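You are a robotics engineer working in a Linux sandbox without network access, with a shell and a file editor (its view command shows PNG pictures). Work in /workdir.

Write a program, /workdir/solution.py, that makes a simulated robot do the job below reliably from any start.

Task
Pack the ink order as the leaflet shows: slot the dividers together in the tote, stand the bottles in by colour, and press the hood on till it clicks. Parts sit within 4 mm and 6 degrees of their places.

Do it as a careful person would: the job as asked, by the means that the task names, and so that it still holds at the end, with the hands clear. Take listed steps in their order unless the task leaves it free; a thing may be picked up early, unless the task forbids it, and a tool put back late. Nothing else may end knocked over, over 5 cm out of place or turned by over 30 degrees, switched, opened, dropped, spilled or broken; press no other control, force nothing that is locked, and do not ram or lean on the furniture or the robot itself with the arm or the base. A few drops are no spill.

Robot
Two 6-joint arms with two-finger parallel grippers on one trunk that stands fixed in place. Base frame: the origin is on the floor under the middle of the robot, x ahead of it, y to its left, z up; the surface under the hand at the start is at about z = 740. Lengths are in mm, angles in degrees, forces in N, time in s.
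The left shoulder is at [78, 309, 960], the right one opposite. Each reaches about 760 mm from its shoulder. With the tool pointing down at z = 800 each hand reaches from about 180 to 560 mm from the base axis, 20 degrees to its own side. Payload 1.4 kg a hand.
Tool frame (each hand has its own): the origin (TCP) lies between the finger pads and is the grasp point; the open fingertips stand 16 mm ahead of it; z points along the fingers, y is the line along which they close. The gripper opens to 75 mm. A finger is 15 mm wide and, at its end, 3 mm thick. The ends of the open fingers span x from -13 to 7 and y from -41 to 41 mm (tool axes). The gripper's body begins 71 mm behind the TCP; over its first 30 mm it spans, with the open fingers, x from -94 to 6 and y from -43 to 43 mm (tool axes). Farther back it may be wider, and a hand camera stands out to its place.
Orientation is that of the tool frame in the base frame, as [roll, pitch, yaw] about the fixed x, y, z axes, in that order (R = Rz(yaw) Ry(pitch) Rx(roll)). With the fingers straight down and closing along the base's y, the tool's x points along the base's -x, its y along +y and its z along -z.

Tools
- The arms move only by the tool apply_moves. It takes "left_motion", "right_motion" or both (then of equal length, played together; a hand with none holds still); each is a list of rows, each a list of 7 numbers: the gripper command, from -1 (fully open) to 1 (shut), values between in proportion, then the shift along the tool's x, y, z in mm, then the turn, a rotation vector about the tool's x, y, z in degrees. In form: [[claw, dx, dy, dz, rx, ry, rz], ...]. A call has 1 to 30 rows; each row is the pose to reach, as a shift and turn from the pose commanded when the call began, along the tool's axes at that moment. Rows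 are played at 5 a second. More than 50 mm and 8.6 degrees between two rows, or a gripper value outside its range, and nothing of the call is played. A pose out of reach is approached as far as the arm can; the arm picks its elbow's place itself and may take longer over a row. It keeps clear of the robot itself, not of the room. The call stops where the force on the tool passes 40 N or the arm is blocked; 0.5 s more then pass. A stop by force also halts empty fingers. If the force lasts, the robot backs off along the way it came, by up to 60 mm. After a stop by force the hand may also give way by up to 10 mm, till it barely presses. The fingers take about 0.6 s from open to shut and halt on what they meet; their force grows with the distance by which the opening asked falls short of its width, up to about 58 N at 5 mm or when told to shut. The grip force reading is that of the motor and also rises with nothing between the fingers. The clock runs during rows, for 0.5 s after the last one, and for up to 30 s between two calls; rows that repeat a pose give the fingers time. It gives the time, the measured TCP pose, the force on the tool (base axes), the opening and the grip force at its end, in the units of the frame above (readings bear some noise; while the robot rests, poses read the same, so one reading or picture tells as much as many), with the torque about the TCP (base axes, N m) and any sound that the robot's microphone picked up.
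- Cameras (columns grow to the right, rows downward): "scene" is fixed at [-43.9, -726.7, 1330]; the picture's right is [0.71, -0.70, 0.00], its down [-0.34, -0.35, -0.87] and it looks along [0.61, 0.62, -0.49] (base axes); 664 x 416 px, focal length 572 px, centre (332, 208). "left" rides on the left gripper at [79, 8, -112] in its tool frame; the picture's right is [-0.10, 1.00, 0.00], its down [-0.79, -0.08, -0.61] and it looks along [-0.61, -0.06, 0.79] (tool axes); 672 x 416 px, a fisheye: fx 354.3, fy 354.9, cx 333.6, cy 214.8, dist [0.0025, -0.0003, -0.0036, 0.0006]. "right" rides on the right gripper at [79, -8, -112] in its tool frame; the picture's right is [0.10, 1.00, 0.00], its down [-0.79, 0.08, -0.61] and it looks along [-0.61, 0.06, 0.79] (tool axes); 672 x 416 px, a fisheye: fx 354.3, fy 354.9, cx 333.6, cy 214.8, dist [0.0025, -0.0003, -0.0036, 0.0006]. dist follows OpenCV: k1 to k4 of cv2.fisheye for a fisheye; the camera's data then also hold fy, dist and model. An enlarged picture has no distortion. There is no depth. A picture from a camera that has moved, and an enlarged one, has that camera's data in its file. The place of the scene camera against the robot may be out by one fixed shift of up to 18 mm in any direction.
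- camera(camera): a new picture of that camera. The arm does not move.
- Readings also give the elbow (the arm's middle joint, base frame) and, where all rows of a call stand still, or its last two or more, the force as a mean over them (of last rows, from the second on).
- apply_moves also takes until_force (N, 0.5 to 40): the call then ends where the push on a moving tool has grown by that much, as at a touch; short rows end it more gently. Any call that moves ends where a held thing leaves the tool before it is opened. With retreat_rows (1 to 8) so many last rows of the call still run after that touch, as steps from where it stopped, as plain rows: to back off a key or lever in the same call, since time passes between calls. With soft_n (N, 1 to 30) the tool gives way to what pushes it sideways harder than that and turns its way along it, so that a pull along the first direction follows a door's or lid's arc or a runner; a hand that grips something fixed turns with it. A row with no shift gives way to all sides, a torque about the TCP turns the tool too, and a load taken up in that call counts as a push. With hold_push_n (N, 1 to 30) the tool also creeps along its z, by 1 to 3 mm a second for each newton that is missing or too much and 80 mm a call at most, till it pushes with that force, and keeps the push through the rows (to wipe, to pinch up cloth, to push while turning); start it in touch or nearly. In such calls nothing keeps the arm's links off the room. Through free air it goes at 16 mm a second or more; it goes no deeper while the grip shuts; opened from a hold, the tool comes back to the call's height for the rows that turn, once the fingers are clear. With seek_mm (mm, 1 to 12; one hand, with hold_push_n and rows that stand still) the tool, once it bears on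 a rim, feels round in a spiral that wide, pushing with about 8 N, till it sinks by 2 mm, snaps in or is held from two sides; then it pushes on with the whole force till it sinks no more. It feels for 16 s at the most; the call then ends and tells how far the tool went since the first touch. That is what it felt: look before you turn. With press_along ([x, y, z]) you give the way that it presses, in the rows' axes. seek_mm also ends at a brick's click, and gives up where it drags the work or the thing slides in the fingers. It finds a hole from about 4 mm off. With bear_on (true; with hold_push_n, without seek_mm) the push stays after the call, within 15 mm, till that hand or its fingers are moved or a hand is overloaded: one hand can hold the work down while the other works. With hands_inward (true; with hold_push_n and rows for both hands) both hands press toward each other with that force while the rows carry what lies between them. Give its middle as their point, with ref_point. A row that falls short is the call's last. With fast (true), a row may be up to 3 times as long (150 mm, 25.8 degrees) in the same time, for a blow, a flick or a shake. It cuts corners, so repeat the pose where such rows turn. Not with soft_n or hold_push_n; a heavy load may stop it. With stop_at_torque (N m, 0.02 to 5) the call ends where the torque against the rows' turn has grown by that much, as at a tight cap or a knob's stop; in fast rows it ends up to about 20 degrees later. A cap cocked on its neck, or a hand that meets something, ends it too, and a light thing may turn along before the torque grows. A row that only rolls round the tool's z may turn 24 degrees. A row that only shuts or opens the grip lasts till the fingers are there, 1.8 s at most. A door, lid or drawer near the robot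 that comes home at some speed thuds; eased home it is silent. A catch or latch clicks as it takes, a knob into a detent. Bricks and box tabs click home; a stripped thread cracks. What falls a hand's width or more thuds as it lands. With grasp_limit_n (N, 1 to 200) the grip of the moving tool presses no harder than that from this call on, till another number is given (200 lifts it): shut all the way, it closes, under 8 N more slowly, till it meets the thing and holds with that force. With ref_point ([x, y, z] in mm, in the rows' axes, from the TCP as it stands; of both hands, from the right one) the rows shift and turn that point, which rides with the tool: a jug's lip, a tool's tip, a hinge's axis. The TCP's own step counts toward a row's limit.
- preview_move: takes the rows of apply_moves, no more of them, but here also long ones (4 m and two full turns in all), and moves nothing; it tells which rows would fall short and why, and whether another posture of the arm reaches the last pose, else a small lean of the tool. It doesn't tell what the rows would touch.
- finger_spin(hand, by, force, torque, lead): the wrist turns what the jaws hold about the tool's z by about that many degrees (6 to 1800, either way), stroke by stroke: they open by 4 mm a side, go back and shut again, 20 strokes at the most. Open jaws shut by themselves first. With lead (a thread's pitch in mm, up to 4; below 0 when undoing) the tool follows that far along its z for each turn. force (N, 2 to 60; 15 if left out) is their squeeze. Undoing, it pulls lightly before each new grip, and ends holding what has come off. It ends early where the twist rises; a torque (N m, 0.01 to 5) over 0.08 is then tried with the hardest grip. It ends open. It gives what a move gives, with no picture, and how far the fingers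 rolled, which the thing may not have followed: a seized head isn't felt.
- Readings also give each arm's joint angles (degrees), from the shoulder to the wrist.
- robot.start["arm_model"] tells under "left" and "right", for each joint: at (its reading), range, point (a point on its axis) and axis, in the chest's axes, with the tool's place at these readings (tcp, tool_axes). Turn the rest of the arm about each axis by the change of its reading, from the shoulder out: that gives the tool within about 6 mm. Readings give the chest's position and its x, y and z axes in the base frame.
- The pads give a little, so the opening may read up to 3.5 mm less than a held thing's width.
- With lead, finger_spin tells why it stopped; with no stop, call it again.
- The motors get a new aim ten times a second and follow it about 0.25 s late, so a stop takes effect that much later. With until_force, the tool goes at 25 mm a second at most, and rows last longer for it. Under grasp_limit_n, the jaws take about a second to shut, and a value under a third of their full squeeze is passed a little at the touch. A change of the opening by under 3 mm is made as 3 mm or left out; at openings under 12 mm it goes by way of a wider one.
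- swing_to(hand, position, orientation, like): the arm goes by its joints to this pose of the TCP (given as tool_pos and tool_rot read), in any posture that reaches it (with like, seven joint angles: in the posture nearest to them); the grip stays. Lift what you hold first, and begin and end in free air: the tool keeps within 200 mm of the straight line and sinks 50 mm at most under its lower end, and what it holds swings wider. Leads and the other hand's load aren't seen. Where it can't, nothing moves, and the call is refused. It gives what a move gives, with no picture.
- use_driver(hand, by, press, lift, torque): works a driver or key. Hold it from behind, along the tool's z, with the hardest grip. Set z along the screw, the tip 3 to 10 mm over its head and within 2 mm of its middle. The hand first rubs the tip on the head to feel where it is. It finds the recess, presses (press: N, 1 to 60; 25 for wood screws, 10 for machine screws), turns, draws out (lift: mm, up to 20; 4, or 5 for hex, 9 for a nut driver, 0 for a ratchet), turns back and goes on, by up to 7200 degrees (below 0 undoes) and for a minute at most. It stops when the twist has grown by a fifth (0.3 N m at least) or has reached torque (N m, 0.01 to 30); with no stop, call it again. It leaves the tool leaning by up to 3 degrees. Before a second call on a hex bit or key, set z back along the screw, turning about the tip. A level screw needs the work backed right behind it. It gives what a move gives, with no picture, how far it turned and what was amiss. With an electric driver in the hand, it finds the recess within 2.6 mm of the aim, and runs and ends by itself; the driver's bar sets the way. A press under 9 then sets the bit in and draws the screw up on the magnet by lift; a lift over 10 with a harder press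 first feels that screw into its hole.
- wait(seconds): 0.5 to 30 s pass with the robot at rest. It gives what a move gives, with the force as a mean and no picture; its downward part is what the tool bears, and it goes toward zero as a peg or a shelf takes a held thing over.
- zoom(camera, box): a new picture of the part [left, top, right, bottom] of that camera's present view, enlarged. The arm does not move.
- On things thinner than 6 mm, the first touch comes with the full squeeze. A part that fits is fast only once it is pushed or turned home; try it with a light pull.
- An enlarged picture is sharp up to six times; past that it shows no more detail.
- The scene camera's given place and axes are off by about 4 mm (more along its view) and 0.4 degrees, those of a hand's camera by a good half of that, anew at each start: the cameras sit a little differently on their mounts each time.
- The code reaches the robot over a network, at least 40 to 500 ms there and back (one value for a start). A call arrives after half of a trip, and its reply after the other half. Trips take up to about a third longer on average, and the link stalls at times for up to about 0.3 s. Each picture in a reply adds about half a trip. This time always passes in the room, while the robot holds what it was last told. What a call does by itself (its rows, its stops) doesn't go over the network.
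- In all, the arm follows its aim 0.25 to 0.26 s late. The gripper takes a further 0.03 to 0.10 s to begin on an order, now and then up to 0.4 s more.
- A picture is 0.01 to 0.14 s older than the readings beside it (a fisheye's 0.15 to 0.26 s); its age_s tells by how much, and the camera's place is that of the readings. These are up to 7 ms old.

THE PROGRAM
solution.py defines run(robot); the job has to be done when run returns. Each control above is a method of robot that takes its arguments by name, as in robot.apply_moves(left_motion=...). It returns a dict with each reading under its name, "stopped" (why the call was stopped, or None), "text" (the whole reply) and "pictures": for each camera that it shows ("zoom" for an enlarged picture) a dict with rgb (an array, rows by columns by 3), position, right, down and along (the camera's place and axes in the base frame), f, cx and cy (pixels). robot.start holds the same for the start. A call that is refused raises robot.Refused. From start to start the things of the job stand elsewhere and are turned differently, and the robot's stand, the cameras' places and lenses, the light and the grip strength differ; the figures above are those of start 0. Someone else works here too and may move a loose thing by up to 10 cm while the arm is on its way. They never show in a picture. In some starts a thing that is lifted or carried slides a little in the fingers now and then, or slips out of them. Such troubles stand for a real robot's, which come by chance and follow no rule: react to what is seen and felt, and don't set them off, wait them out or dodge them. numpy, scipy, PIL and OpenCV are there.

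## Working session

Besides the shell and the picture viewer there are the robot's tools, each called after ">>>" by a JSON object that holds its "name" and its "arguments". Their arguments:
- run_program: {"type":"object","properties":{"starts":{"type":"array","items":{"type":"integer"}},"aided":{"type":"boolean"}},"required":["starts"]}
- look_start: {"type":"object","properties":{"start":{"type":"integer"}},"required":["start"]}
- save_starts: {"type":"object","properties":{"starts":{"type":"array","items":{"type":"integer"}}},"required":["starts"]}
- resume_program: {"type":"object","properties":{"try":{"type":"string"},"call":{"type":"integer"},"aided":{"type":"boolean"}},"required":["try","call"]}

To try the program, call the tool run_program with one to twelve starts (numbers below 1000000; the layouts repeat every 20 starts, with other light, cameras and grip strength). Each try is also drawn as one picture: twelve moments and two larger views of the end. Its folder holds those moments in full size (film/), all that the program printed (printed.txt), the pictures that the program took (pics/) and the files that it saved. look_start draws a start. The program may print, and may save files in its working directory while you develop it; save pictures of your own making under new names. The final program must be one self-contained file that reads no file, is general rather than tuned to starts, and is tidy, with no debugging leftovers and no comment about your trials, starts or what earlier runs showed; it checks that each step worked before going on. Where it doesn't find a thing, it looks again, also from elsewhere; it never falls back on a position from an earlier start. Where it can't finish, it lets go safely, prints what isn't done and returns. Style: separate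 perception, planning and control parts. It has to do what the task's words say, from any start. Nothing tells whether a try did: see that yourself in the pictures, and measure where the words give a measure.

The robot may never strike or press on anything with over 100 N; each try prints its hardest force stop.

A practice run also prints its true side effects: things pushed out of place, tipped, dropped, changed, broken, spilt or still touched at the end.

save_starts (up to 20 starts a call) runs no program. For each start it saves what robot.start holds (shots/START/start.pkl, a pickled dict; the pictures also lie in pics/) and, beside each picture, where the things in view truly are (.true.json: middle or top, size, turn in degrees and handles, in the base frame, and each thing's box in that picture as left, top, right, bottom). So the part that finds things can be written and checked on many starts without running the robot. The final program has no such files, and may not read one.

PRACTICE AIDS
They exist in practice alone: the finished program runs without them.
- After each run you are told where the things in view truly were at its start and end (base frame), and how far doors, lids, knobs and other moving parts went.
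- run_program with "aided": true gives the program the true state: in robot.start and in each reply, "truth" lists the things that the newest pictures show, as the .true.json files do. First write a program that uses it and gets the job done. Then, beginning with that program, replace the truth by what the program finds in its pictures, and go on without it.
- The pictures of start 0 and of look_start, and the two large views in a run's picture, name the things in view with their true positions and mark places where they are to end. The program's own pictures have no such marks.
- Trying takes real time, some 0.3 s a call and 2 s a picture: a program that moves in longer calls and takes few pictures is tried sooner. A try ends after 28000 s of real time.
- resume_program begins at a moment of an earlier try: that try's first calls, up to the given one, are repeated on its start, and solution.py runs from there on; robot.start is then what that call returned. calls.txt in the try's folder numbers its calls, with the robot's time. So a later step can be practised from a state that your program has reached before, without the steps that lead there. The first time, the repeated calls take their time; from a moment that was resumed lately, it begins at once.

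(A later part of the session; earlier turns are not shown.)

```bash
cd /workdir; cat src/70_job.py
```

```text
# =============================================================================
# Control: the job, step by step.
# =============================================================================

# Places for the left hand, as position, heading and lean; the right one takes their mirror images.
# These are relative to the tote's foot:
TOTE_VIEWS = [([-65, 115, 240], -20, 20), ([-120, 60, 250], -15, 25), ([-70, 190, 250], -45, 30)]
RACK_VIEWS = [([-55, 260, 240], 0, 20), ([-110, 330, 250], -10, 20), ([-100, 200, 250], 20, 25)]
WATCH = {LONG: ([-160, 130, 200], -35, 45), SHORT: ([-70, 225, 235], -60, 50)}
HOOD_WATCH = [([-160, 130, 250], -35, 45), ([-70, 225, 250], -60, 50)]
# and these are in the base frame:
PARKED = ([370, 340, 990], 0, 10)
ASIDE = ([330, 480, 1000], 20, 10)
HOOD_VIEWS = [([480, 450, 980], 15, 20), ([380, 430, 1000], 10, 12), ([440, 300, 1000], 0, 18),
              ([400, 520, 1000], 30, 15)]
BOTTLE_VIEWS = [([410, 340, 1000], 0, 14), ([520, 340, 985], 0, 22), ([440, 450, 1000], -25, 20),
                ([440, 200, 1000], 15, 20), ([310, 320, 1000], 0, 5), ([400, 450, 1000], 30, 15),
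                ([340, 120, 1000], -25, 10)]
HOVER = 6.0             # the height over a gate from which a thing is aimed
CLEAR = TABLE + 125     # the height over which nothing stands
ATTEMPTS = 6


class Job:
    def __init__(self, robot):
        calibration = Calibration({side: Linkage(robot.start, side) for side in ("left", "right")})
        self.hands = self.left, self.right = [Hand(robot, side, calibration) for side in ("left", "right")]
        self.left.partner, self.right.partner = self.right, self.left
        self.scene = Scene(calibration, {"left": self.left, "right": self.right})
        self.tote = self.scene.tote
        self.retrying = False       # whether the present step has failed before

    # ---- moving about ----

    def travel(self, hand, tool, pivot=(0, 0, 0)):
        hand.reset_aim()
        joints, _ = within_reach(hand, tool, apply(tool, pivot))
        if joints is None:
            raise Failure(f"the {hand.side} hand cannot reach there")
        if np.abs(joints - hand.joints).max() > 2 and hand.follow(free_path(self.scene, hand, joints)):
            raise Failure(f"the {hand.side} hand met something on its way")

    def stand(self, hand, place, origin=(0, 0, 0)):
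        (x, y, z), heading, lean = place
        side = 1 if hand is self.left else -1
        self.travel(hand, pose(np.add(origin, [x, side * y, z]), tool_rotation(side * heading, lean)))

    def stand_by_tote(self, hand, place):
        self.stand(hand, place, self.tote.frame[:3, 3])

    def rise(self, hand, height, pivot=(0, 0, 0)):
        if hand.follow(straight_path(hand, shifted(hand.frame, height * UP), pivot=pivot)):
            raise Failure(f"the {hand.side} hand was held back")

    def get_clear(self, hand):
        """Lift a hand, with what it holds, over everything."""
        points = apply(hand.frame, np.vstack(hand_probes(hand.opening)))
        if hand.load:
            points = np.vstack([points, apply(hand.load.frame, hand.load.hull.corners)])
        if points[:, 2].min() < CLEAR:
            self.rise(hand, CLEAR + 10 - points[:, 2].min())

    def steer(self, hand, locate, goal, tolerances, rounds):
        """Creep until the tool is at goal(), which locate() brings up to date.  Tells whether it is."""
        for attempt in range(rounds + 1):
            locate()

            def miss(joints):
                return offset(goal(), hand.tool_at(joints)) / tolerances

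            if np.abs(miss(hand.joints)).max() <= 1:
                return True
            if attempt == rounds or not hand.creep(miss):
                return False

    # ---- gripping ----

    def poise(self, plan, distance):
        plan.thing.move_to(plan.source, plan.thing.holder)
        plan.hand.claw = 1 - 2 * plan.opening / FULL_OPENING
        self.travel(plan.hand, plan.poised(distance))

    def grasp(self, plan):
        hand, thing = plan.hand, plan.thing
        hand.set_opening(0)
        if not max(thing.width - 3.5, 1) < hand.opening < thing.width + 1.5:
            hand.set_opening(plan.opening)
            raise Failure(f"the fingers did not close on the {thing.name}")
        thing.move_to(thing.frame, hand)
        hand.load = thing
        hand.trail.unsettle(0.25)

    def release(self, hand, opening, holder):
        hand.load.move_to(hand.load.frame, holder)
        hand.load = None
        hand.set_opening(opening)
        hand.trail.unsettle(0.25)

    def set_down(self, hand, goal):
        """Set the load down on the table."""
        load = hand.load
        tool = goal @ inverse(load.place)
        self.travel(hand, shifted(tool, 30 * UP), load.place[:3, 3])
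        self.see_held(hand)
        tool = goal @ inverse(load.place)
        hand.follow(straight_path(hand, shifted(tool, 20 * UP), shifted(tool, -5 * UP), step=3.0), touching=True)
        self.release(hand, load.width + 14, None)
        load.move_to(shifted(load.frame, (goal[2, 3] - load.frame[2, 3]) * UP))
        self.get_clear(hand)

    def let_go(self):
        """Lift both hands clear, and set down what they hold."""
        for hand in self.hands:
            self.get_clear(hand)
        for hand in self.hands:
            if hand.load:
                self.stand(hand.partner, PARKED)
                self.set_down(hand, plan_set_down(self.scene, hand))

    # ---- putting things in their places ----

    def height_over(self, thing, gate):
        return apply(thing.frame, gate.key)[2] - apply(self.tote.frame @ gate.goal, gate.key)[2]

    def enter(self, hand, locate, gate):
        """Lower the load through a gate.  Tells whether it went in.

        Only the shoulder moves on the way in, so the place where the load will cross the
        gate's level is known beforehand; the other joints set that place while it hovers.
        """
        load, patience, pushes = hand.load, 0, 0
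        for _ in range(24):
            rider, target = load.place @ pose(gate.key), self.tote.frame @ gate.goal @ pose(gate.key)
            level, height = target[2, 3], self.height_over(load, gate)

            def miss(joints):
                errors = offset(target, hand.tool_at(hand.lowered(joints, rider, level)) @ rider)
                errors[2] = (hand.tool_at(joints) @ rider)[2, 3] - level - HOVER
                return errors / gate.tolerances

            def lower(to):
                hand.step(hand.lowered(hand.joints, rider, level + to) - hand.joints, touching=height < 2 or to < 0)

            aligned = np.abs(np.delete(miss(hand.joints), 2)).max() <= 1 + 0.1 * patience
            if height < gate.passed:
                return True
            if height < 2 and (pushes >= 2 or not pushes and not aligned):
                lower(HOVER + 2)
                patience, pushes = 0, 0
            elif (height < 2 or aligned and height < 3 * HOVER or patience >= 6
                  or not hand.creep(miss, touching=gate.passed > 0)):
                lower(gate.aim)
                pushes += 1
            else:
                patience, pushes = patience + 1, 0
            locate()
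        return False

    def feel_through(self, hand, locate, gate):
        """Lead the load along a gate's way; the soft wrist lets it slide along what it meets."""
        tools = [self.tote.frame @ frame @ inverse(hand.load.place) for frame in gate.way]
        hand.follow(straight_path(hand, *tools, step=2.5), touching=True)
        locate()
        return self.height_over(hand.load, gate) < gate.passed

    def hover(self, hand, gate, height):
        """Carry the load to some height over a gate."""
        self.travel(hand, shifted(self.tote.frame @ gate.goal, height * UP) @ inverse(hand.load.place),
                    apply(hand.load.place, gate.key))

    def insert(self, hand, locate, gates):
        """Pass the load through its gates, beginning anew where one is missed."""
        for _ in range(4):
            locate()
            if all((self.feel_through if gate.way else self.enter)(hand, locate, gate) for gate in gates):
                return
            start = shifted(self.tote.frame @ gates[0].goal, 2 * HOVER * UP)
            hand.follow(straight_path(hand, start @ inverse(hand.load.place)), touching=True)
        raise Failure(f"the {hand.load.name} did not go in")

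    def sink(self, hand, goal, level_at, end_at):
        """Take the load down in line with a pose, from one height over it to another."""
        frame = self.tote.frame @ goal
        level_at = min(level_at, hand.load.frame[2, 3] - frame[2, 3])
        tools = [shifted(frame, height * UP) @ inverse(hand.load.place) for height in (level_at, end_at)]
        hand.follow(straight_path(hand, *tools, step=4.0), touching=True)

    def seated(self, frame, seat):
        errors = offset(self.tote.frame @ seat, frame)
        return np.abs(errors[:2]).max() < 4 and errors[2] < 2 and np.abs(errors[3:5]).max() < 3.5

    def bear_down(self, posts, most):
        """Press with the fingertips of (hand, pose) pairs, by turns and up to a force each.  Tells of a click."""
        for hand, tool in posts:
            hand.follow(straight_path(hand, shifted(tool, -4 * UP), step=3.0), touching=True)
            hand.heard = ""
        clicked = False
        for force, (hand, tool) in itertools.product(np.arange(6, most + 1, 4), posts):
            sunk = (apply(hand.frame, FINGERTIP) - apply(tool, FINGERTIP)) * UP
            stopped = hand.push(hand.joints_for(shifted(tool, sunk))[0], force)
            clicked = "snap" in hand.heard or "click" in hand.heard
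            if clicked or stopped:
                break
        for hand, _ in posts:
            hand.push(hand.joints, 0)
        for hand, _ in posts:
            self.rise(hand, 45)
        return clicked

    # ---- finding things ----

    def look_for(self, name, hand, find, places, origin=(0, 0, 0)):
        for place in places:
            self.stand(hand, place, origin)
            if find(hand, hand.look()):
                return
        raise Failure(f"the {name} was not found")

    def survey(self):
        """Find the tote with each hand's camera, and then the other things."""
        def find_tote(hand, view):
            self.scene.fix_on_fingers(hand, view)
            return self.scene.fix_on_tote(hand, view, 0.48)

        self.look_for("tote", self.right, find_tote, TOTE_VIEWS, self.tote.frame[:3, 3])
        self.survey_bottles()
        self.stand_by_tote(self.right, WATCH[LONG])
        self.scene.fix_on_tote(self.right, self.right.look())
        self.look_for("tote", self.left, find_tote, TOTE_VIEWS, self.tote.frame[:3, 3])
        self.look_for("rack", self.left, self.scene.find_rack, RACK_VIEWS, self.tote.frame[:3, 3])
        self.look_for("hood", self.left, self.scene.find_hood, HOOD_VIEWS)

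    def survey_bottles(self):
        """Look over the table until as many bottles of each colour are known as there are cells."""
        for place in BOTTLE_VIEWS:
            self.stand(self.right, place)
            view = self.right.look()
            self.scene.fix_on_tote(self.right, view)
            self.scene.find_bottles(self.right, view, toppled=self.retrying)
            if all(len(self.scene.bottles([colour])) == len(cells) for colour, cells in CELLS.items()):
                return

    def inspect_cells(self):
        self.stand(self.left, PARKED)
        self.look_for("tote", self.right, lambda hand, view: self.scene.fix_on_tote(hand, view)
                      and not self.scene.find_packed(hand, view), TOTE_VIEWS, self.tote.frame[:3, 3])

    def watch(self, watcher, thing, guesses=None):
        """Measure a thing against the tote, both in one picture."""
        points = np.vstack([apply(t.frame, t.body.corners) for t in (self.tote, thing)])
        for own in ([3, 3, 3, 1.5, 1.5, 1.5], [8, 8, 8, 5, 5, 3]):
            view = watcher.look(points)
            if self.scene.fix_on_tote(watcher, view, 0.3) and self.scene.measure(
                    watcher, view, thing, own, 0.25, guesses, 0 if guesses else 4):
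                return thing.frame
        raise Failure(f"the {thing.name} could not be seen at the tote")

    def see_held(self, hand):
        """Measure the tote, and a held bottle, in the hand's own picture."""
        view = hand.look()
        self.scene.fix_on_tote(hand, view)
        if hand.load.colour in BOTTLES:
            self.scene.measure(hand, view, hand.load, [1.5, 1.5, 1.5, 1, 1, 0.1], 0.3)

    # ---- dividers ----

    def take_divider(self, plan):
        hand, scene = plan.hand, self.scene

        def locate():
            if not scene.measure(hand, hand.look(), plan.thing.holder or plan.thing, [2, 2, 1, 0.3, 0.3, 1]):
                raise Failure(f"the {plan.thing.name} is not where it was")

        self.poise(plan, 55)
        self.steer(hand, locate, partial(plan.poised, 34), [4, 2, 4, 2, 2, 2], 3)
        self.steer(hand, locate, partial(plan.poised, 0), [2.5, 1.5, 2.5, 1.2, 1.5, 1.2], 3)
        self.grasp(plan)
        self.rise(hand, 35)

    def set_divider(self, plan, seat, length):
        hand, watcher, divider = plan.hand, plan.hand.partner, plan.thing
        if (self.tote.frame @ seat)[:3, 0] @ plan.goal[:3, 0] < 0:
            seat = seat @ upright([0, 0, 0], 180)
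        _, _, height, roll, _, _ = offset(self.tote.frame @ seat, plan.goal)
        gates, locate = divider_gates(seat, length, roll), partial(self.watch, watcher, divider)
        self.hover(hand, gates[0], 3 * HOVER)
        self.see_held(hand)
        self.stand_by_tote(watcher, WATCH[length])
        self.insert(hand, locate, gates)
        goal = shifted(seat, height * UP)
        for overshoot in (3, 7, 12) if height < 40 else ():
            self.sink(hand, goal, TOTE_RIM - TOTE_FLOOR - 20 - height, -overshoot)
            if self.seated(locate(), goal):
                break
        if abs(roll) > 5:
            self.right_up(hand, seat)
        else:
            self.release(hand, DIVIDER_OPENING, self.tote)
        self.rise(hand, max(45 - height, 30))
        self.settle(divider, watcher, seat, length)

    def right_up(self, hand, seat):
        """Let a leaning divider go, and push it upright with the finger that it leans on."""
        across = (self.tote.frame @ seat)[:3, 1]
        gap = across @ ((self.tote.frame @ seat)[:3, 3] - hand.frame[:3, 3])
        self.release(hand, 12, self.tote)
        beyond = shifted(hand.frame, (gap + 4.5 * np.sign(gap)) * across)
        hand.follow(straight_path(hand, beyond, step=2.0), touching=True)

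    def settle(self, divider, watcher, seat, length):
        """See that a divider stands on the tote's floor; push it down if it does not."""
        for _ in range(4):
            guesses = [shifted(self.tote.frame @ seat, height * UP) for height in range(0, 50, 9)]
            if self.seated(self.watch(watcher, divider, guesses + [divider.frame]), seat):
                divider.place = seat
                return
            raised = np.sign(divider.frame[2, 0]) * (abs(divider.frame[2, 0]) > 0.03)
            along = 68 * raised or (20 if length == LONG else 0)
            hand, tool = plan_press(self.scene, self.hands, apply(divider.frame, [along, 0, DIVIDER_HEIGHT]))
            self.stand(hand.partner, PARKED)
            hand.claw = 1.0
            self.travel(hand, shifted(tool, 25 * UP))
            self.steer(hand, lambda: self.scene.fix_on_tote(hand, hand.look()), lambda: shifted(tool, 6 * UP),
                       [1.5, 1.5, 3, 3, 3, 3], 4)
            self.bear_down([(hand, tool)], 10)
            self.stand(watcher.partner, PARKED)
            self.stand_by_tote(watcher, WATCH[length])
        raise Failure(f"the {divider.name} does not stand on the tote's floor")

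    def pack_divider(self, seat, length):
        scene = self.scene
        if self.retrying:
            self.stand(self.right, PARKED)
            self.look_for("rack", self.left, scene.find_rack, RACK_VIEWS, self.tote.frame[:3, 3])
        waiting = [d for d in scene.dividers if d.holder is scene.rack and d.body is DIVIDERS[length]]
        plan = plan_divider(scene, waiting, seat, length)
        if plan.hand is None:
            raise Failure("no way was found to put a divider in")
        if plan.hand is self.right:
            self.stand(self.left, ASIDE)
        else:
            self.stand_by_tote(self.right, WATCH[length])
        self.take_divider(plan)
        self.set_divider(plan, seat, length)

    # ---- bottles ----

    def take_bottle(self, plan):
        hand, bottle, scene = plan.hand, plan.thing, self.scene

        def locate():
            own = [1, 3, 3, 2, 0.3, 0.1] if is_lying(bottle.frame) else [3, 3, 1, 0.3, 0.3, 0.1]
            if not scene.measure(hand, hand.look(), bottle, own, 0.35):
                raise Failure(f"the {bottle.name} is not where it was")
            plan.keep_turn(CAP_CENTRE)

        self.poise(plan, 45)
        scene.find_bottles(hand, hand.look())
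        plan.keep_turn(CAP_CENTRE)
        if bottle not in scene.things or hand_clearance([plan.poised(0)], plan.opening, obstacles(scene, bottle)) < 0:
            raise Failure(f"things have moved round the {bottle.name}")
        self.steer(hand, locate, partial(plan.poised, 40), [9, 9, 12, 4, 4, 4], 2)
        hand.follow(straight_path(hand, plan.poised(28), plan.poised(0)))
        self.steer(hand, locate, partial(plan.poised, 0), [3, 2.5, 2.5, 2, 2.5, 4], 3)
        self.grasp(plan)
        self.rise(hand, BOTTLE_HEIGHT + 15, bottle.place[:3, 3])

    def set_bottle(self, plan):
        hand, bottle = plan.hand, plan.thing
        seat = inverse(self.tote.frame) @ plan.goal
        seat = upright(min(CELLS[bottle.colour], key=lambda cell: np.linalg.norm(cell - seat[:3, 3])), yaw_of(seat))
        mouth, floor = bottle_gates(seat)
        self.hover(hand, mouth, 42)
        self.insert(hand, partial(self.see_held, hand), [mouth])
        self.sink(hand, seat, 55, HOVER + 2)
        if not self.enter(hand, lambda: None, floor):
            raise Failure(f"the {bottle.name} did not go down in its cell")
        self.release(hand, BOTTLE_OPENING - 4, self.tote)
        bottle.place = seat
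        self.rise(hand, 45)

    def next_bottle_move(self, colour):
        """A bottle that is wrong in the tote comes first, then one that stands, then one that lies."""
        scene = self.scene
        waiting = [bottle for bottle in scene.bottles([colour]) if not scene.is_packed(bottle)]
        standing = [bottle for bottle in waiting if not is_lying(bottle.frame)]
        standing = [bottle for bottle in standing if bottle.holder is self.tote][:1] or standing
        cells = [cell for cell in CELLS[colour] if scene.bottle_in(cell) in (None, *standing)]
        plans = itertools.chain((plan_bottle(scene, standing, cells) for _ in standing[:1]),
                                (plan_raising(scene, bottle) for bottle in waiting if is_lying(bottle.frame)),
                                (plan_clearing(scene, bottle) for bottle in waiting))
        plan = next((plan for plan in plans if plan.hand), None)
        if plan is None:
            raise Failure(f"no way was found to put a {COLOUR_NAMES[colour]} bottle in" if waiting
                          else f"a {COLOUR_NAMES[colour]} bottle was not found")
        return plan

    def pack_bottles(self, colour):
        def complete():
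            return sum(map(self.scene.is_packed, self.scene.bottles([colour]))) == len(CELLS[colour])

        if self.retrying:
            self.inspect_cells()
        self.stand(self.left, PARKED)
        self.survey_bottles()
        for _ in range(14):
            if complete():
                self.inspect_cells()
                if complete():
                    return
            plan = self.next_bottle_move(colour)
            self.stand(plan.hand.partner, PARKED)
            self.take_bottle(plan)
            if np.all(np.abs(apply(inverse(self.tote.frame), plan.goal[:3, 3])[:2]) < TOTE_INSIDE):
                self.set_bottle(plan)
            else:
                self.set_down(plan.hand, plan.goal)
        raise Failure(f"the {COLOUR_NAMES[colour]} bottles are not all in their cells")

    # ---- hood ----

    def take_hood(self, plan):
        hand, hood = plan.hand, plan.thing

        def locate():
            if not self.scene.measure(hand, hand.look(), hood, [3, 3, 1, 0.3, 0.3, 1], 0.4, body=HANDLE):
                raise Failure("the hood is not where it was")
            plan.keep_turn(np.subtract(HANDLE_CENTRE, [HANDLE_SIZE[0], 0, 0]))

        self.poise(plan, 60)
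        self.steer(hand, locate, partial(plan.poised, 52), [8, 5, 8, 3, 3, 3], 2)
        hand.follow(straight_path(hand, plan.poised(30), plan.poised(2)))
        self.steer(hand, lambda: None, partial(plan.poised, 0), [2, 3, 3, 2, 2, 2], 3)
        self.grasp(plan)
        self.rise(hand, max(CLEAR - 15 - hood.frame[2, 3], 40))

    def set_hood(self, plan):
        hand, watcher, hood = plan.hand, plan.hand.partner, plan.thing
        seat = inverse(self.tote.frame) @ plan.goal

        def room(gates):
            frames = np.array([gates[0].goal, *gates[1].way])
            return hand.joints_for(self.tote.frame @ frames @ inverse(hood.place))[1].min()

        gates = max((hood_gates(seat, corner) for corner in itertools.product((-1, 1), repeat=2)), key=room)
        self.hover(hand, gates[0], 65)
        for place in HOOD_WATCH:
            self.stand_by_tote(watcher, place)
            self.watch(watcher, hood)
        self.hover(hand, gates[0], 3 * HOVER)
        self.insert(hand, partial(self.watch, watcher, hood), gates)
        self.release(hand, HOOD_OPENING, self.tote)
        self.rise(hand, 45)

    def hood_sits(self):
        """Whether the hood rests level on the tote's flange, by the mean of two views."""
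        hood, errors = self.scene.hood, []
        self.stand(self.left, PARKED)
        for place in HOOD_WATCH[::-1]:
            self.stand_by_tote(self.right, place)
            errors.append(offset(self.tote.frame, self.watch(self.right, hood))[:3] - HOOD_SEAT[:3, 3])
        return np.abs(np.mean(errors, 0)).max() < 4 and angle_between(hood.frame[:3, 2], UP) < 3.5

    def press_hood(self):
        """Both hands press on the hood's top, one at each end."""
        self.stand(self.right, PARKED)
        posts = []
        for hand, y in ((self.left, 78), (self.right, -78)):
            point = apply(self.tote.frame, [0, y, TOTE_FLANGE + HOOD_SIZE[2]])
            posts.append(plan_press(self.scene, [hand], point, [(hand_body(0), tool) for _, tool in posts]))
            hand.claw = 1.0
            self.travel(hand, shifted(posts[-1][1], 30 * UP))
        if not self.bear_down(posts, 22):
            raise Failure("the hood did not click")

    def close_tote(self):
        hood = self.scene.hood
        if hood.holder is not self.tote or not self.hood_sits():
            self.stand(self.right, PARKED)
            if hood.holder is None:
                self.look_for("hood", self.left, self.scene.find_hood, HOOD_VIEWS)
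            plan = plan_hood(self.scene)
            if plan.hand is None:
                raise Failure("no way was found to put the hood on")
            self.stand(plan.hand.partner, PARKED)
            self.take_hood(plan)
            self.set_hood(plan)
            if not self.hood_sits():
                raise Failure("the hood does not sit on the tote")
        self.press_hood()

    # ---- the whole ----

    def steps(self):
        return [("finding the things", self.survey),
                *[(f"divider {number}", partial(self.pack_divider, *seat))
                  for number, seat in enumerate(DIVIDER_SEATS, 1)],
                *[(f"the {name} bottles", partial(self.pack_bottles, colour)) for colour, name in COLOUR_NAMES.items()],
                ("the hood", self.close_tote)]

    def persist(self, name, step):
        """Do a step; where it fails, let go and begin it anew.  Tells whether it was done."""
        for attempt in range(ATTEMPTS):
            self.retrying = attempt > 0
            try:
                if self.retrying:
                    self.let_go()
                step()
                return True
            except Failure as failure:
                print(f"Setback with {name}: {failure}.")
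                if isinstance(failure, Slipped):
                    self.scene.forget(failure.thing)
        return False

    def withdraw(self):
        self.let_go()
        for hand in self.hands:
            self.stand(hand, PARKED)


def run(robot):
    job = Job(robot)
    steps = job.steps()
    while steps and job.persist(*steps[0]):
        steps.pop(0)
    job.persist("withdrawing", job.withdraw)
    print("Not done: " + ", ".join(name for name, _ in steps) + "." if steps else "The order is packed.")
```

>>> {"name": "run_program", "arguments": {"starts": [0,3,13,19]}}

```text
start 0: the program ran to its end; ended at 993 s after 510 calls; force stops 0; side effects: none; picture: runs/023_start0/film.png
truly, at the start (base frame, mm): short divider middle [563.0, 147.0, 782.0], turned 1.0 degrees; short divider middle [562.0, 185.0, 782.0], turned 1.0 degrees; short divider middle [562.0, 223.0, 782.0], turned 1.0 degrees; long divider middle [561.0, 261.0, 782.0], turned 1.0 degrees; long divider middle [561.0, 299.0, 782.0], turned 1.0 degrees; red ink bottle middle [515.0, -264.0, 791.0], turned -90.0 degrees; blue ink bottle middle [353.0, -134.0, 791.0], turned -54.0 degrees; blue ink bottle middle [366.0, -344.0, 791.0], turned -42.0 degrees; red ink bottle middle [631.0, -183.0, 791.0], turned 4.0 degrees; black ink bottle middle [378.0, -223.0, 791.0], turned -15.0 degrees; black ink bottle middle [515.0, -338.0, 791.0], turned 25.0 degrees; black ink bottle middle [440.0, -338.0, 791.0], turned 48.0 degrees; black ink bottle middle [619.0, -271.0, 791.0], turned 86.0 degrees; red ink bottle middle [436.0, -426.0, 791.0], turned 61.0 degrees; blue ink bottle middle [570.0, -437.0, 791.0], turned 141.0 degrees; blue ink bottle middle [459.0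, -178.0, 791.0], turned 128.0 degrees
truly, at the end (base frame, mm): short divider middle [534.0, 39.0, 784.0], turned 0.0 degrees; short divider middle [534.0, -10.0, 784.0], turned -1.0 degrees; short divider middle [534.0, -61.0, 784.0], turned 0.0 degrees; long divider middle [509.0, -10.0, 784.0], turned -90.0 degrees; long divider middle [559.0, -10.0, 784.0], turned -90.0 degrees; red ink bottle middle [582.0, 62.0, 799.0], turned -91.0 degrees; blue ink bottle middle [583.0, -38.0, 799.0], turned -43.0 degrees; blue ink bottle middle [582.0, 12.0, 799.0], turned -3.0 degrees; red ink bottle middle [481.0, -85.0, 799.0], turned -57.0 degrees; black ink bottle middle [533.0, 65.0, 799.0], turned 6.0 degrees; black ink bottle middle [532.0, -36.0, 799.0], turned 64.0 degrees; black ink bottle middle [532.0, 15.0, 799.0], turned 87.0 degrees; black ink bottle middle [532.0, -86.0, 799.0], turned 117.0 degrees; red ink bottle middle [485.0, 63.0, 799.0], turned 118.0 degrees; blue ink bottle middle [484.0, 14.0, 799.0], turned -169.0 degrees; blue ink bottle middle [482.0, -36.0, 799.0], turned 148.0 degrees
Setback with the red bottles: a red bottle was not found.
The order is packed.
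calls 511 t 993.3 cpu 104

start 3: the program ran to its end; ended at 1016 s after 599 calls; force stops 0; side effects: none; picture: runs/023_start3/film.png
truly, at the start (base frame, mm): short divider middle [522.0, 120.0, 782.0], turned 3.0 degrees; short divider middle [520.0, 158.0, 782.0], turned 3.0 degrees; short divider middle [518.0, 196.0, 782.0], turned 3.0 degrees; long divider middle [516.0, 234.0, 782.0], turned 3.0 degrees; long divider middle [514.0, 272.0, 782.0], turned 3.0 degrees; red ink bottle middle [504.0, -312.0, 791.0], turned -94.0 degrees; blue ink bottle middle [357.0, -145.0, 791.0], turned -39.0 degrees; blue ink bottle middle [326.0, -376.0, 791.0], turned -45.0 degrees; red ink bottle middle [669.0, -205.0, 791.0], turned 10.0 degrees; black ink bottle middle [376.0, -230.0, 791.0], turned -23.0 degrees; black ink bottle middle [515.0, -393.0, 791.0], turned 18.0 degrees; black ink bottle middle [436.0, -310.0, 791.0], turned 62.0 degrees; black ink bottle middle [652.0, -305.0, 791.0], turned 90.0 degrees; red ink bottle middle [421.0, -420.0, 791.0], turned 76.0 degrees; blue ink bottle middle [562.0, -489.0, 791.0], turned 84.0 degrees; blue ink bottle middle [528.0, -242.0, 791.0], turned 128.0 degrees
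truly, at the end (base frame, mm): short divider middle [533.0, -10.0, 784.0], turned 1.0 degrees; short divider middle [533.0, -60.0, 784.0], turned 1.0 degrees; short divider middle [534.0, -110.0, 784.0], turned 1.0 degrees; long divider middle [509.0, -61.0, 784.0], turned -90.0 degrees; long divider middle [559.0, -60.0, 784.0], turned -90.0 degrees; red ink bottle middle [581.0, -135.0, 799.0], turned -54.0 degrees; blue ink bottle middle [481.0, -38.0, 799.0], turned -38.0 degrees; blue ink bottle middle [582.0, -35.0, 799.0], turned -7.0 degrees; red ink bottle middle [482.0, 14.0, 799.0], turned 50.0 degrees; black ink bottle middle [533.0, 17.0, 799.0], turned -2.0 degrees; black ink bottle middle [532.0, -83.0, 799.0], turned 58.0 degrees; black ink bottle middle [532.0, -135.0, 799.0], turned 91.0 degrees; black ink bottle middle [532.0, -37.0, 799.0], turned 120.0 degrees; red ink bottle middle [582.0, 14.0, 799.0], turned 96.0 degrees; blue ink bottle middle [582.0, -86.0, 799.0], turned 134.0 degrees; blue ink bottle middle [481.0, -88.0, 799.0], turned 145.0 degrees
Setback with the red bottles: a red bottle was not found.
Setback with the hood: the hood does not sit on the tote.
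The order is packed.
calls 600 t 1016.1 cpu 116

start 13: the program ran to its end; ended at 910 s after 563 calls; force stops 0; side effects: none; picture: runs/023_start13/film.png
truly, at the start (base frame, mm): short divider middle [546.0, 70.0, 782.0], turned -2.0 degrees; short divider middle [547.0, 108.0, 782.0], turned -2.0 degrees; short divider middle [549.0, 146.0, 782.0], turned -2.0 degrees; long divider middle [550.0, 184.0, 782.0], turned -2.0 degrees; long divider middle [551.0, 222.0, 782.0], turned -2.0 degrees; red ink bottle middle [509.0, -367.0, 791.0], turned -101.0 degrees; blue ink bottle middle [324.0, -192.0, 791.0], turned -30.0 degrees; blue ink bottle middle [444.0, -515.0, 791.0], turned -32.0 degrees; red ink bottle middle [600.0, -281.0, 791.0], turned -7.0 degrees; black ink bottle middle [408.0, -339.0, 791.0], turned -13.0 degrees; black ink bottle middle [515.0, -438.0, 791.0], turned 25.0 degrees; black ink bottle middle [384.0, -425.0, 791.0], turned 32.0 degrees; black ink bottle middle [620.0, -353.0, 791.0], turned 78.0 degrees; red ink bottle middle [515.0, -532.0, 791.0], turned 99.0 degrees; blue ink bottle middle [664.0, -544.0, 791.0], turned 110.0 degrees; blue ink bottle middle [487.0, -296.0, 791.0], turned 160.0 degrees
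truly, at the end (base frame, mm): short divider middle [535.0, -159.0, 784.0], turned 0.0 degrees; short divider middle [534.0, -60.0, 784.0], turned 0.0 degrees; short divider middle [534.0, -109.0, 784.0], turned -1.0 degrees; long divider middle [509.0, -109.0, 784.0], turned -90.0 degrees; long divider middle [559.0, -109.0, 784.0], turned -90.0 degrees; red ink bottle middle [483.0, -182.0, 799.0], turned -133.0 degrees; blue ink bottle middle [582.0, -135.0, 799.0], turned -32.0 degrees; blue ink bottle middle [483.0, -85.0, 799.0], turned 18.0 degrees; red ink bottle middle [582.0, -37.0, 799.0], turned 30.0 degrees; black ink bottle middle [532.0, -84.0, 799.0], turned 24.0 degrees; black ink bottle middle [533.0, -34.0, 799.0], turned 75.0 degrees; black ink bottle middle [532.0, -136.0, 799.0], turned 80.0 degrees; black ink bottle middle [533.0, -182.0, 799.0], turned 45.0 degrees; red ink bottle middle [583.0, -185.0, 799.0], turned 162.0 degrees; blue ink bottle middle [482.0, -135.0, 799.0], turned 161.0 degrees; blue ink bottle middle [582.0, -88.0, 799.0], turned -151.0 degrees
The order is packed.
calls 564 t 910.2 cpu 95

start 19: the program ran to its end; ended at 1165 s after 588 calls; force stops 0; side effects: none; picture: runs/023_start19/film.png
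truly, at the start (base frame, mm): short divider middle [531.0, 111.0, 782.0], turned 6.0 degrees; short divider middle [527.0, 149.0, 782.0], turned 6.0 degrees; short divider middle [523.0, 187.0, 782.0], turned 6.0 degrees; long divider middle [519.0, 225.0, 782.0], turned 6.0 degrees; long divider middle [516.0, 263.0, 782.0], turned 6.0 degrees; red ink bottle middle [554.0, -312.0, 791.0], turned -101.0 degrees; blue ink bottle middle [366.0, -166.0, 791.0], turned -57.0 degrees; blue ink bottle middle [466.0, -479.0, 791.0], turned -55.0 degrees; red ink bottle middle [641.0, -236.0, 791.0], turned -30.0 degrees; black ink bottle middle [389.0, -252.0, 791.0], turned -20.0 degrees; black ink bottle middle [457.0, -299.0, 791.0], turned -11.0 degrees; black ink bottle middle [463.0, -402.0, 791.0], turned 49.0 degrees; black ink bottle middle [714.0, -319.0, 791.0], turned 56.0 degrees; red ink bottle middle [567.0, -481.0, 791.0], turned 91.0 degrees; blue ink bottle middle [715.0, -481.0, 791.0], turned 105.0 degrees; blue ink bottle middle [526.0, -244.0, 791.0], turned 167.0 degrees
truly, at the end (base frame, mm): short divider middle [584.0, -110.0, 784.0], turned -1.0 degrees; short divider middle [584.0, -10.0, 784.0], turned -1.0 degrees; short divider middle [584.0, -60.0, 784.0], turned -1.0 degrees; long divider middle [559.0, -59.0, 784.0], turned -90.0 degrees; long divider middle [609.0, -60.0, 784.0], turned -90.0 degrees; red ink bottle middle [634.0, -134.0, 799.0], turned -81.0 degrees; blue ink bottle middle [532.0, -85.0, 799.0], turned -48.0 degrees; blue ink bottle middle [632.0, -87.0, 799.0], turned 5.0 degrees; red ink bottle middle [533.0, -137.0, 799.0], turned 1.0 degrees; black ink bottle middle [584.0, 14.0, 799.0], turned 1.0 degrees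; black ink bottle middle [583.0, -36.0, 799.0], turned 29.0 degrees; black ink bottle middle [583.0, -86.0, 799.0], turned 98.0 degrees; black ink bottle middle [583.0, -134.0, 799.0], turned 99.0 degrees; red ink bottle middle [637.0, 16.0, 799.0], turned 120.0 degrees; blue ink bottle middle [533.0, -35.0, 799.0], turned 115.0 degrees; blue ink bottle middle [632.0, -37.0, 799.0], turned 167.0 degrees
Setback with the hood: the hood is not where it was.
The order is packed.
calls 589 t 1164.8 cpu 111
```

```bash
cd /workdir; cat src/10_geometry.py src/20_models.py
```

```text
import itertools
from dataclasses import dataclass, replace
from functools import partial

import cv2
import numpy as np
from scipy.ndimage import distance_transform_edt
from scipy.spatial import ConvexHull
from scipy.spatial.transform import Rotation

# =============================================================================
# Geometry.  Lengths are in mm, angles in degrees, poses are 4 x 4 matrices.
# =============================================================================

UP = np.array([0.0, 0.0, 1.0])


def turn(vector):
    """Rotation matrix of a rotation vector."""
    return cv2.Rodrigues(np.radians(np.asarray(vector, float)))[0]


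def turn_of(matrix):
    """Rotation vector of a rotation matrix."""
    return Rotation.from_matrix(matrix[:3, :3]).as_rotvec(degrees=True)


def pose(position=(0, 0, 0), rotation=None):
    result = np.eye(4)
    result[:3, 3] = position
    if rotation is not None:
        result[:3, :3] = rotation
    return result


def upright(position, yaw=0.0):
    return pose(position, turn([0, 0, yaw]))


def lying(position, heading):
    """A frame with its x axis up and its z axis level, along a heading."""
    return pose(position, turn([0, 0, heading + 180]) @ turn([0, -90, 0]))


def yaw_of(frame):
    return np.degrees(np.arctan2(frame[1, 0], frame[0, 0]))


def inverse(frame):
    return pose(-frame[:3, :3].T @ frame[:3, 3], frame[:3, :3].T)


def apply(frame, points):
    return np.asarray(points, float) @ frame[:3, :3].T + frame[:3, 3]


def nudge(frame, step):
    """The frame after a shift and a turn along its own axes."""
    return frame @ pose(step[:3], turn(step[3:]))


def offset(start, end):
    """The shift and turn, along the axes of start, that lead to end."""
    change = inverse(start) @ end
    return np.r_[change[:3, 3], turn_of(change)]


def shifted(frame, shift):
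    return pose(shift) @ frame


def turned_about(frame, point, rotation_vector):
    return pose(point) @ pose(rotation=turn(rotation_vector)) @ pose(-np.asarray(point)) @ frame


def slopes_of(function, size, step=1e-3):
    """The Jacobian at zero of a function of a vector."""
    here = function(np.zeros(size))
    return np.array([function(step * e) - here for e in np.eye(size)]).T / step


def nearest_rotation(columns):
    u, _, v = np.linalg.svd(np.array(columns, float).T)
    return u @ v


def unit(vectors):
    return vectors / (np.linalg.norm(vectors, axis=-1, keepdims=True) + 1e-12)


def angle_between(a, b):
    return np.degrees(np.arccos(np.clip(unit(a) @ unit(b), -1, 1)))


def wrap(angle, period=360.0):
    return (angle + period / 2) % period - period / 2


def tool_rotation(heading, lean):
    """Fingers down and closing level, leaning forward along the heading."""
    return turn([0, 0, heading]) @ turn([0, -lean, 0]) @ np.diag([-1.0, 1.0, -1.0])


class Solid:
    """A convex piece of one material: its bounding planes and its edges."""

    def __init__(self, corners, material, edged=True):
        self.corners = np.array(corners, float)
        self.material = material
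        hull = ConvexHull(self.corners)
        self.planes = np.unique(hull.equations.round(5), axis=0)
        self.edges = []
        for face, others in enumerate(hull.neighbors if edged else []):
            for other in others[others > face]:
                if hull.equations[face, :3] @ hull.equations[other, :3] < 0.98:
                    ends = np.intersect1d(hull.simplices[face], hull.simplices[other])
                    self.edges.append(self.corners[ends])


def block(xs, ys, zs, material, edged=True):
    return Solid(list(itertools.product(xs, ys, zs)), material, edged)


class Body:
    """A rigid thing, made of convex solids."""

    def __init__(self, solids):
        self.solids = solids
        self.materials = np.array([solid.material for solid in solids])
        most = max(len(solid.planes) for solid in solids)
        self.planes = np.array([np.resize(s.planes, (most, 4)) for s in solids], np.float32)
        self.corners = np.vstack([solid.corners for solid in solids])
        self.middle = (self.corners.min(0) + self.corners.max(0)) / 2
        self.radius = np.linalg.norm(self.corners - self.middle, axis=1).max()

    def outline(self, eye, spacing):
        """Points along the edges, with the edges' directions."""
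        points, directions = [np.zeros((0, 3))], [np.zeros((0, 3))]
        for start, end in (edge for solid in self.solids for edge in solid.edges):
            length = np.linalg.norm(end - start)
            if length > 2.5:
                count = int(np.ceil(length / spacing))
                points.append(start + np.outer((np.arange(count) + 0.5) / count, end - start))
                directions.append(np.tile((end - start) / length, (count, 1)))
        return np.vstack(points), np.vstack(directions)

    def hit(self, eye, rays):
        """Distance, material and face normal where unit rays first meet the body."""
        distance = np.full(len(rays), np.inf)
        material = np.zeros(len(rays), int)
        normal = np.zeros((len(rays), 3))
        to_middle = self.middle - eye
        ahead = np.maximum(rays @ to_middle, 0)
        near = np.flatnonzero(to_middle @ to_middle - ahead ** 2 < self.radius ** 2)
        if len(near):
            height = self.planes[..., :3] @ eye.astype(np.float32) + self.planes[..., 3]
            slope = self.planes[..., :3] @ rays[near].T.astype(np.float32) + np.float32(1e-9)
            crossing = -height[..., None] / slope
            entries = np.where(slope < 0, crossing, np.float32(-np.inf))
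            entry = entries.max(1)
            leave = np.where(slope > 0, crossing, np.float32(np.inf)).min(1)
            entry[(entry > leave) | (entry < 0)] = np.inf
            first, index = entry.argmin(0), np.arange(len(near))
            distance[near] = entry[first, index]
            material[near] = self.materials[first]
            normal[near] = self.planes[first, entries[first, :, index].argmax(1), :3]
        return distance, material, normal

    def clearance(self, points):
        """A lower bound on each point's distance from the body; negative inside."""
        heights = self.planes[..., :3] @ points.T.astype(np.float32) + self.planes[..., 3:]
        return heights.max(1).min(0)


class RoundBody(Body):
    """A body turned about its z axis, from bands (r0, z0, r1, z1, material)."""

    def __init__(self, bands, sides=20):
        self.bands = bands
        angles = np.linspace(0, 2 * np.pi, sides, endpoint=False)
        ring = np.c_[np.cos(angles), np.sin(angles)] / np.cos(np.pi / sides) ** 0.5
        super().__init__([
            Solid([[*(r * p), z] for r, z in ((r0, z0), (r1, z1)) for p in ring], material, False)
            for r0, z0, r1, z1, material in bands])

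    def outline(self, eye, spacing):
        points, directions = [], []
        for r, z in {end for band in self.bands for end in (band[:2], band[2:4])}:
            angles = np.linspace(0, 2 * np.pi, int(2 * np.pi * r / spacing), endpoint=False)
            points.append(np.c_[r * np.cos(angles), r * np.sin(angles), np.full(len(angles), z)])
            directions.append(np.c_[-np.sin(angles), np.cos(angles), 0 * angles])
        for r0, z0, r1, z1, _ in self.bands:
            grazing = (r0 + (r1 - r0) / (z1 - z0) * (eye[2] - z0)) / (np.hypot(*eye[:2]) + 1e-9)
            count = int(np.ceil((z1 - z0) / spacing))
            for side in (-1, 1) if abs(grazing) < 1 else ():
                angle = np.arctan2(eye[1], eye[0]) + side * np.arccos(grazing)
                start, end = (np.array([r * np.cos(angle), r * np.sin(angle), z])
                              for r, z in ((r0, z0), (r1, z1)))
                points.append(start + np.outer((np.arange(count) + 0.5) / count, end - start))
                directions.append(np.tile(unit(end - start), (count, 1)))
        return np.vstack(points), np.vstack(directions)


class RoundedBlock(Body):
    """A block with rounded edges, which show only in its silhouette, and solids fixed to it."""

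    def __init__(self, centre, half_sizes, rounding, material, solids=()):
        self.centre, self.rounding = np.array(centre), rounding
        inner = np.subtract(half_sizes, rounding)
        self.core = Body([block(*np.transpose([centre - inner, centre + inner]), material)])
        ball = unit(np.array(list(itertools.product((-1, 0, 1), repeat=3)), float))
        corners = (self.core.corners[:, None] + rounding * ball).reshape(-1, 3)
        super().__init__([Solid(corners, material, False), *solids])

    def outline(self, eye, spacing):
        points, directions = self.core.outline(eye, spacing / 2)
        outward = (points - self.centre) * (np.abs(directions) < 0.5)
        normals = unit(np.cross(directions, points - eye))
        normals *= np.sign(np.sum(normals * outward, 1, keepdims=True))
        grazed = np.all(normals * outward >= -1e-6, 1)
        rounded = (points + self.rounding * normals)[grazed], directions[grazed]
        return [np.vstack(parts) for parts in zip(rounded, super().outline(eye, spacing))]


# =============================================================================
# The shapes of the things and of the hand.
# =============================================================================

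OTHER, HAND, PLASTIC, WOOD, CARD, LABEL, BLACK, BLUE, RED, YELLOW, PLAIN, GLASS = range(12)

TABLE = 740.0
TOTE_INSIDE, TOTE_OUTSIDE = (74.5, 99.5), (77.55, 102.55)   # half sizes; its y axis is the long one
TOTE_FLOOR, TOTE_RIM, TOTE_FLANGE = 7.6, 61.9, 49.2
PITCH = 50.0                    # from cell to cell
LONG, SHORT, DIVIDER_HEIGHT = 197.0, 147.0, 72.0
DIVIDER_TOP = TOTE_FLOOR + DIVIDER_HEIGHT
RACK_FLOOR, RACK_PITCH, RACK_BARS = 6.0, 38.0, 24.0
BOTTLE_RADIUS, BOTTLE_HEIGHT, CAP_RADIUS = 21.5, 102.0, 13.0
HOOD_SIZE = (105.5, 80.5, 67.5)     # half length, half width, height
HANDLE_SIZE, HANDLE_CENTRE = (34.8, 8.0, 12.8), (0, 0, 80.8)    # half sizes
CAP_CENTRE = (0, 0, BOTTLE_HEIGHT - 9)
FULL_OPENING = 75.0
# Sections of a finger in the tool frame: z, x from, x to, thickness.
FINGER = np.array([(16, -8.9, 4.9, 2.9), (0, -19.6, 5.6, 4.4), (-30, -55, 5.5, 14.2), (-58, -95, 6, 23)])
FINGERTIP = np.array([1.0, 0.0, 16.0])     # where the shut fingers bear when they press


def tote_body():
    """The tote, over the origin on the table."""
    (a, b), wall = TOTE_INSIDE, TOTE_OUTSIDE[0] - TOTE_INSIDE[0]
    solids = [block((-a - wall, a + wall), (-b - wall, b + wall), (4.5, TOTE_FLOOR), PLASTIC),
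              block((-a - wall - 0.2, -a - wall), (-60.1, 60.1), (13.5, 37.5), LABEL)]
    section = [(0, TOTE_FLOOR), (wall, TOTE_FLOOR), (wall, 58.85), (0.8, TOTE_RIM), (0, TOTE_RIM)]
    rib = [(2, TOTE_FLOOR), (5.25, TOTE_FLOOR), (5.25, 61.1), (4.95, 61.1), (2, 55.8)]
    flange = (TOTE_FLANGE - 4.6, TOTE_FLANGE)
    for s in (-1, 1):
        solids += [
            Solid([(s * (a + d), e * (b + d), z) for d, z in section for e in (-1, 1)], PLASTIC),
            Solid([(e * (a + d), s * (b + d), z) for d, z in section for e in (-1, 1)], PLASTIC),
            block((s * (a + wall), s * (a + 9)), (-b - wall, b + wall), flange, PLASTIC),
            block((-a - 9, a + 9), (s * (b + wall), s * (b + 9)), flange, PLASTIC)]
        for e in (-1, 1):
            solids += [Solid([(e * PITCH / 2 + k * d, s * y, z) for d, z in rib for y in (b, b - 6)],
                             PLASTIC) for k in (-1, 1)]
    return Body(solids)


def nest_body():
    """The wooden nest, in which the tote has about a millimetre of play."""
    solids = [block((-94.35, 94.35), (-119.3, 119.3), (0, 4.5), WOOD)]
    for e, s in itertools.product((-1, 1), repeat=2):
        solids += [block((e * 94.35, e * 78.85), (s * 103.8, s * 69.7), (4.5, 17.2), WOOD),
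                   block((e * 94.35, e * 44.75), (s * 119.3, s * 103.8), (4.5, 17.2), WOOD)]
    return Body(solids)


def divider_body(length):
    """A divider along x, standing on the origin: long with slots up, short with slots down."""
    slots = (-PITCH, 0, PITCH) if length == LONG else (-PITCH / 2, PITCH / 2)
    cuts, root, top = [-length / 2, *slots, length / 2], 35.3, DIVIDER_HEIGHT

    def flank(x, side):
        if x not in slots:
            return [(x, root), (x, top)]
        return [(x + 2 * side, root), (x + 2 * side, top - 6.2), (x + 5 * side, top)]

    faces = [[(x, z) for x in (cuts[0], cuts[-1]) for z in (0, root)]]
    faces += [flank(left, 1) + flank(right, -1) for left, right in zip(cuts, cuts[1:])]
    return Body([Solid([(x, y, z if length == LONG else top - z) for x, z in face for y in (-1.5, 1.5)],
                       CARD) for face in faces])


def rack_body():
    """The empty rack, standing on the origin; its grooves run along x."""
    solids = [block((-61, 61), (-95, 95), (0, RACK_FLOOR), WOOD)]
    solids += [block((-60, 60), (y + 2 * s, y + 12 * s), (RACK_FLOOR, RACK_BARS), WOOD)
               for y in RACK_PITCH * np.arange(-2, 3) for s in (-1, 1)]
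    return Body(solids)


def bottle_body(colour):
    r = BOTTLE_RADIUS
    return RoundBody([(r, 0, r, 24.4, PLAIN), (21.85, 24.4, 21.85, 49.6, LABEL),
                      (r, 49.6, r, 68, colour), (r, 68, 10, 82, colour),
                      (CAP_RADIUS, 82, CAP_RADIUS, BOTTLE_HEIGHT, colour)])


def hood_body(walls):
    """The hood along x, standing on the origin, or its handle alone."""
    a, b, top = HOOD_SIZE
    return RoundedBlock(HANDLE_CENTRE, HANDLE_SIZE, 3.3, YELLOW,
                        [block((-a, a), (-b, b), (0, top), GLASS)] * walls)


def hand_body(opening, margin=0.0):
    """Fingers, body and wrist in the tool frame, grown by a margin."""
    half, m = opening / 2, margin
    wide = max(43, half + 24) + m
    sections = (FINGER + [[m, 0, 0, 0], [0] * 4, [0] * 4, [0] * 4]).tolist()
    solids = [block((-95 - m, 7 + m), (-wide, wide), (-92, -56 + m), HAND, False),
              block((-86, -14 + m), (-30 - m, 30 + m), (-200, -92), HAND, False)]
    for s in (-1, 1):
        solids += [Solid([(x, s * y, z) for z, x0, x1, thick in pair
                          for x in (x0 - m, x1 + m) for y in (half - m, half + thick + m)], HAND, False)
                   for pair in zip(sections, sections[1:])]
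    return Body(solids)


def fingertips_body():
    """The ends of the fully open fingers, for finding them in the hand's own picture."""
    return Body([Solid([(x, s * y, z) for z, x0, x1, thick in FINGER[:2] for x in (x0, x1)
                        for y in (FULL_OPENING / 2, FULL_OPENING / 2 + thick)], PLAIN) for s in (-1, 1)])


def hand_probes(opening):
    """Points on the fingers, and on the rest of the hand, for telling what it would touch."""
    half, wide = opening / 2, max(43, opening / 2 + 24)
    fingers = [(x, s * y, z) for z in (16, 8, 0, -8, -18, -30, -44) for s in (-1, 1)
               for x0, x1, thick in [[np.interp(-z, -FINGER[:, 0], FINGER[:, k]) for k in (1, 2, 3)]]
               for x in np.linspace(x0, x1, 3) for y in (half, half + thick)]
    rest = [(x, y, z) for x in (-95, -60, -25, 7) for y in np.linspace(-wide, wide, 5) for z in (-58, -92)]
    rest += list(itertools.product((73, 88, 102), (-20, 0, 20), (-137, -123, -109)))
    rest += [(x, 0, -123) for x in (15, 35, 55)]
    rest += [(-44 + 38 * np.cos(a), 38 * np.sin(a), z) for a in np.arange(6) * np.pi / 3
             for z in (-130, -180, -240)]
    return np.array(fingers), np.array(rest, float)


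def joined(parts):
    """One body of several (body, pose) pairs."""
    return Body([Solid(apply(frame, solid.corners), solid.material)
                 for body, frame in parts for solid in body.solids])


TOTE, NEST, RACK = tote_body(), nest_body(), rack_body()
DIVIDERS = {length: divider_body(length) for length in (LONG, SHORT)}
BOTTLES = {colour: bottle_body(colour) for colour in (BLACK, BLUE, RED)}
COLOUR_NAMES = {BLACK: "black", BLUE: "blue", RED: "red"}
BOTTLE_TOP = np.array([(r * np.cos(a), r * np.sin(a), z) for a in np.arange(8) * np.pi / 4
                       for r, z in ((10, BOTTLE_HEIGHT), (18, 71))])
CELLS = {BLACK: [(0, y * PITCH, TOTE_FLOOR) for y in (-1.5, -0.5, 0.5, 1.5)],
         BLUE: [(x * PITCH, y * PITCH, TOTE_FLOOR) for x in (-1, 1) for y in (-0.5, 0.5)],
         RED: [(x * PITCH, y * PITCH, TOTE_FLOOR) for x in (-1, 1) for y in (-1.5, 1.5)]}
DIVIDER_SEATS = ([(upright([x, 0, TOTE_FLOOR], -90), LONG) for x in (PITCH / 2, -PITCH / 2)]
                 + [(upright([0, y, TOTE_FLOOR]), SHORT) for y in (-PITCH, 0, PITCH)])
RACK_LENGTHS = (SHORT, SHORT, SHORT, LONG, LONG)
RACK_PLACES = [pose([0, RACK_PITCH * (i - 2), RACK_FLOOR]) for i in range(5)]
HOOD, HANDLE = hood_body(walls=True), hood_body(walls=False)
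HOOD_SEAT = upright([0, 0, TOTE_FLANGE], -90)
BOTTLE_HULL = RoundBody([(22, 0, 22, 74, OTHER), (14, 74, 14, BOTTLE_HEIGHT, OTHER)], sides=8)
TOTE_HULL = Body(
    [block((-95, 95), (-120, 120), (0, 18), OTHER)]
    + [block((74.5 * s, 83.5 * s), (-108.5, 108.5), (0, TOTE_RIM), OTHER) for s in (-1, 1)]
    + [block((-83.5, 83.5), (93.5 * s, 108.5 * s), (0, TOTE_RIM), OTHER) for s in (-1, 1)])
RACK_HULL = Body([block((-61, 61), (-95, 95), (0, RACK_BARS), OTHER)])
# The room that the leaflet may take up, in the tote's frame.
LEAFLET_HULL = Body([Solid([(x, y, z) for x, z in ((125, 0), (215, 270), (400, 0), (400, 270))
                            for y in (-240, 240)], OTHER)])
```

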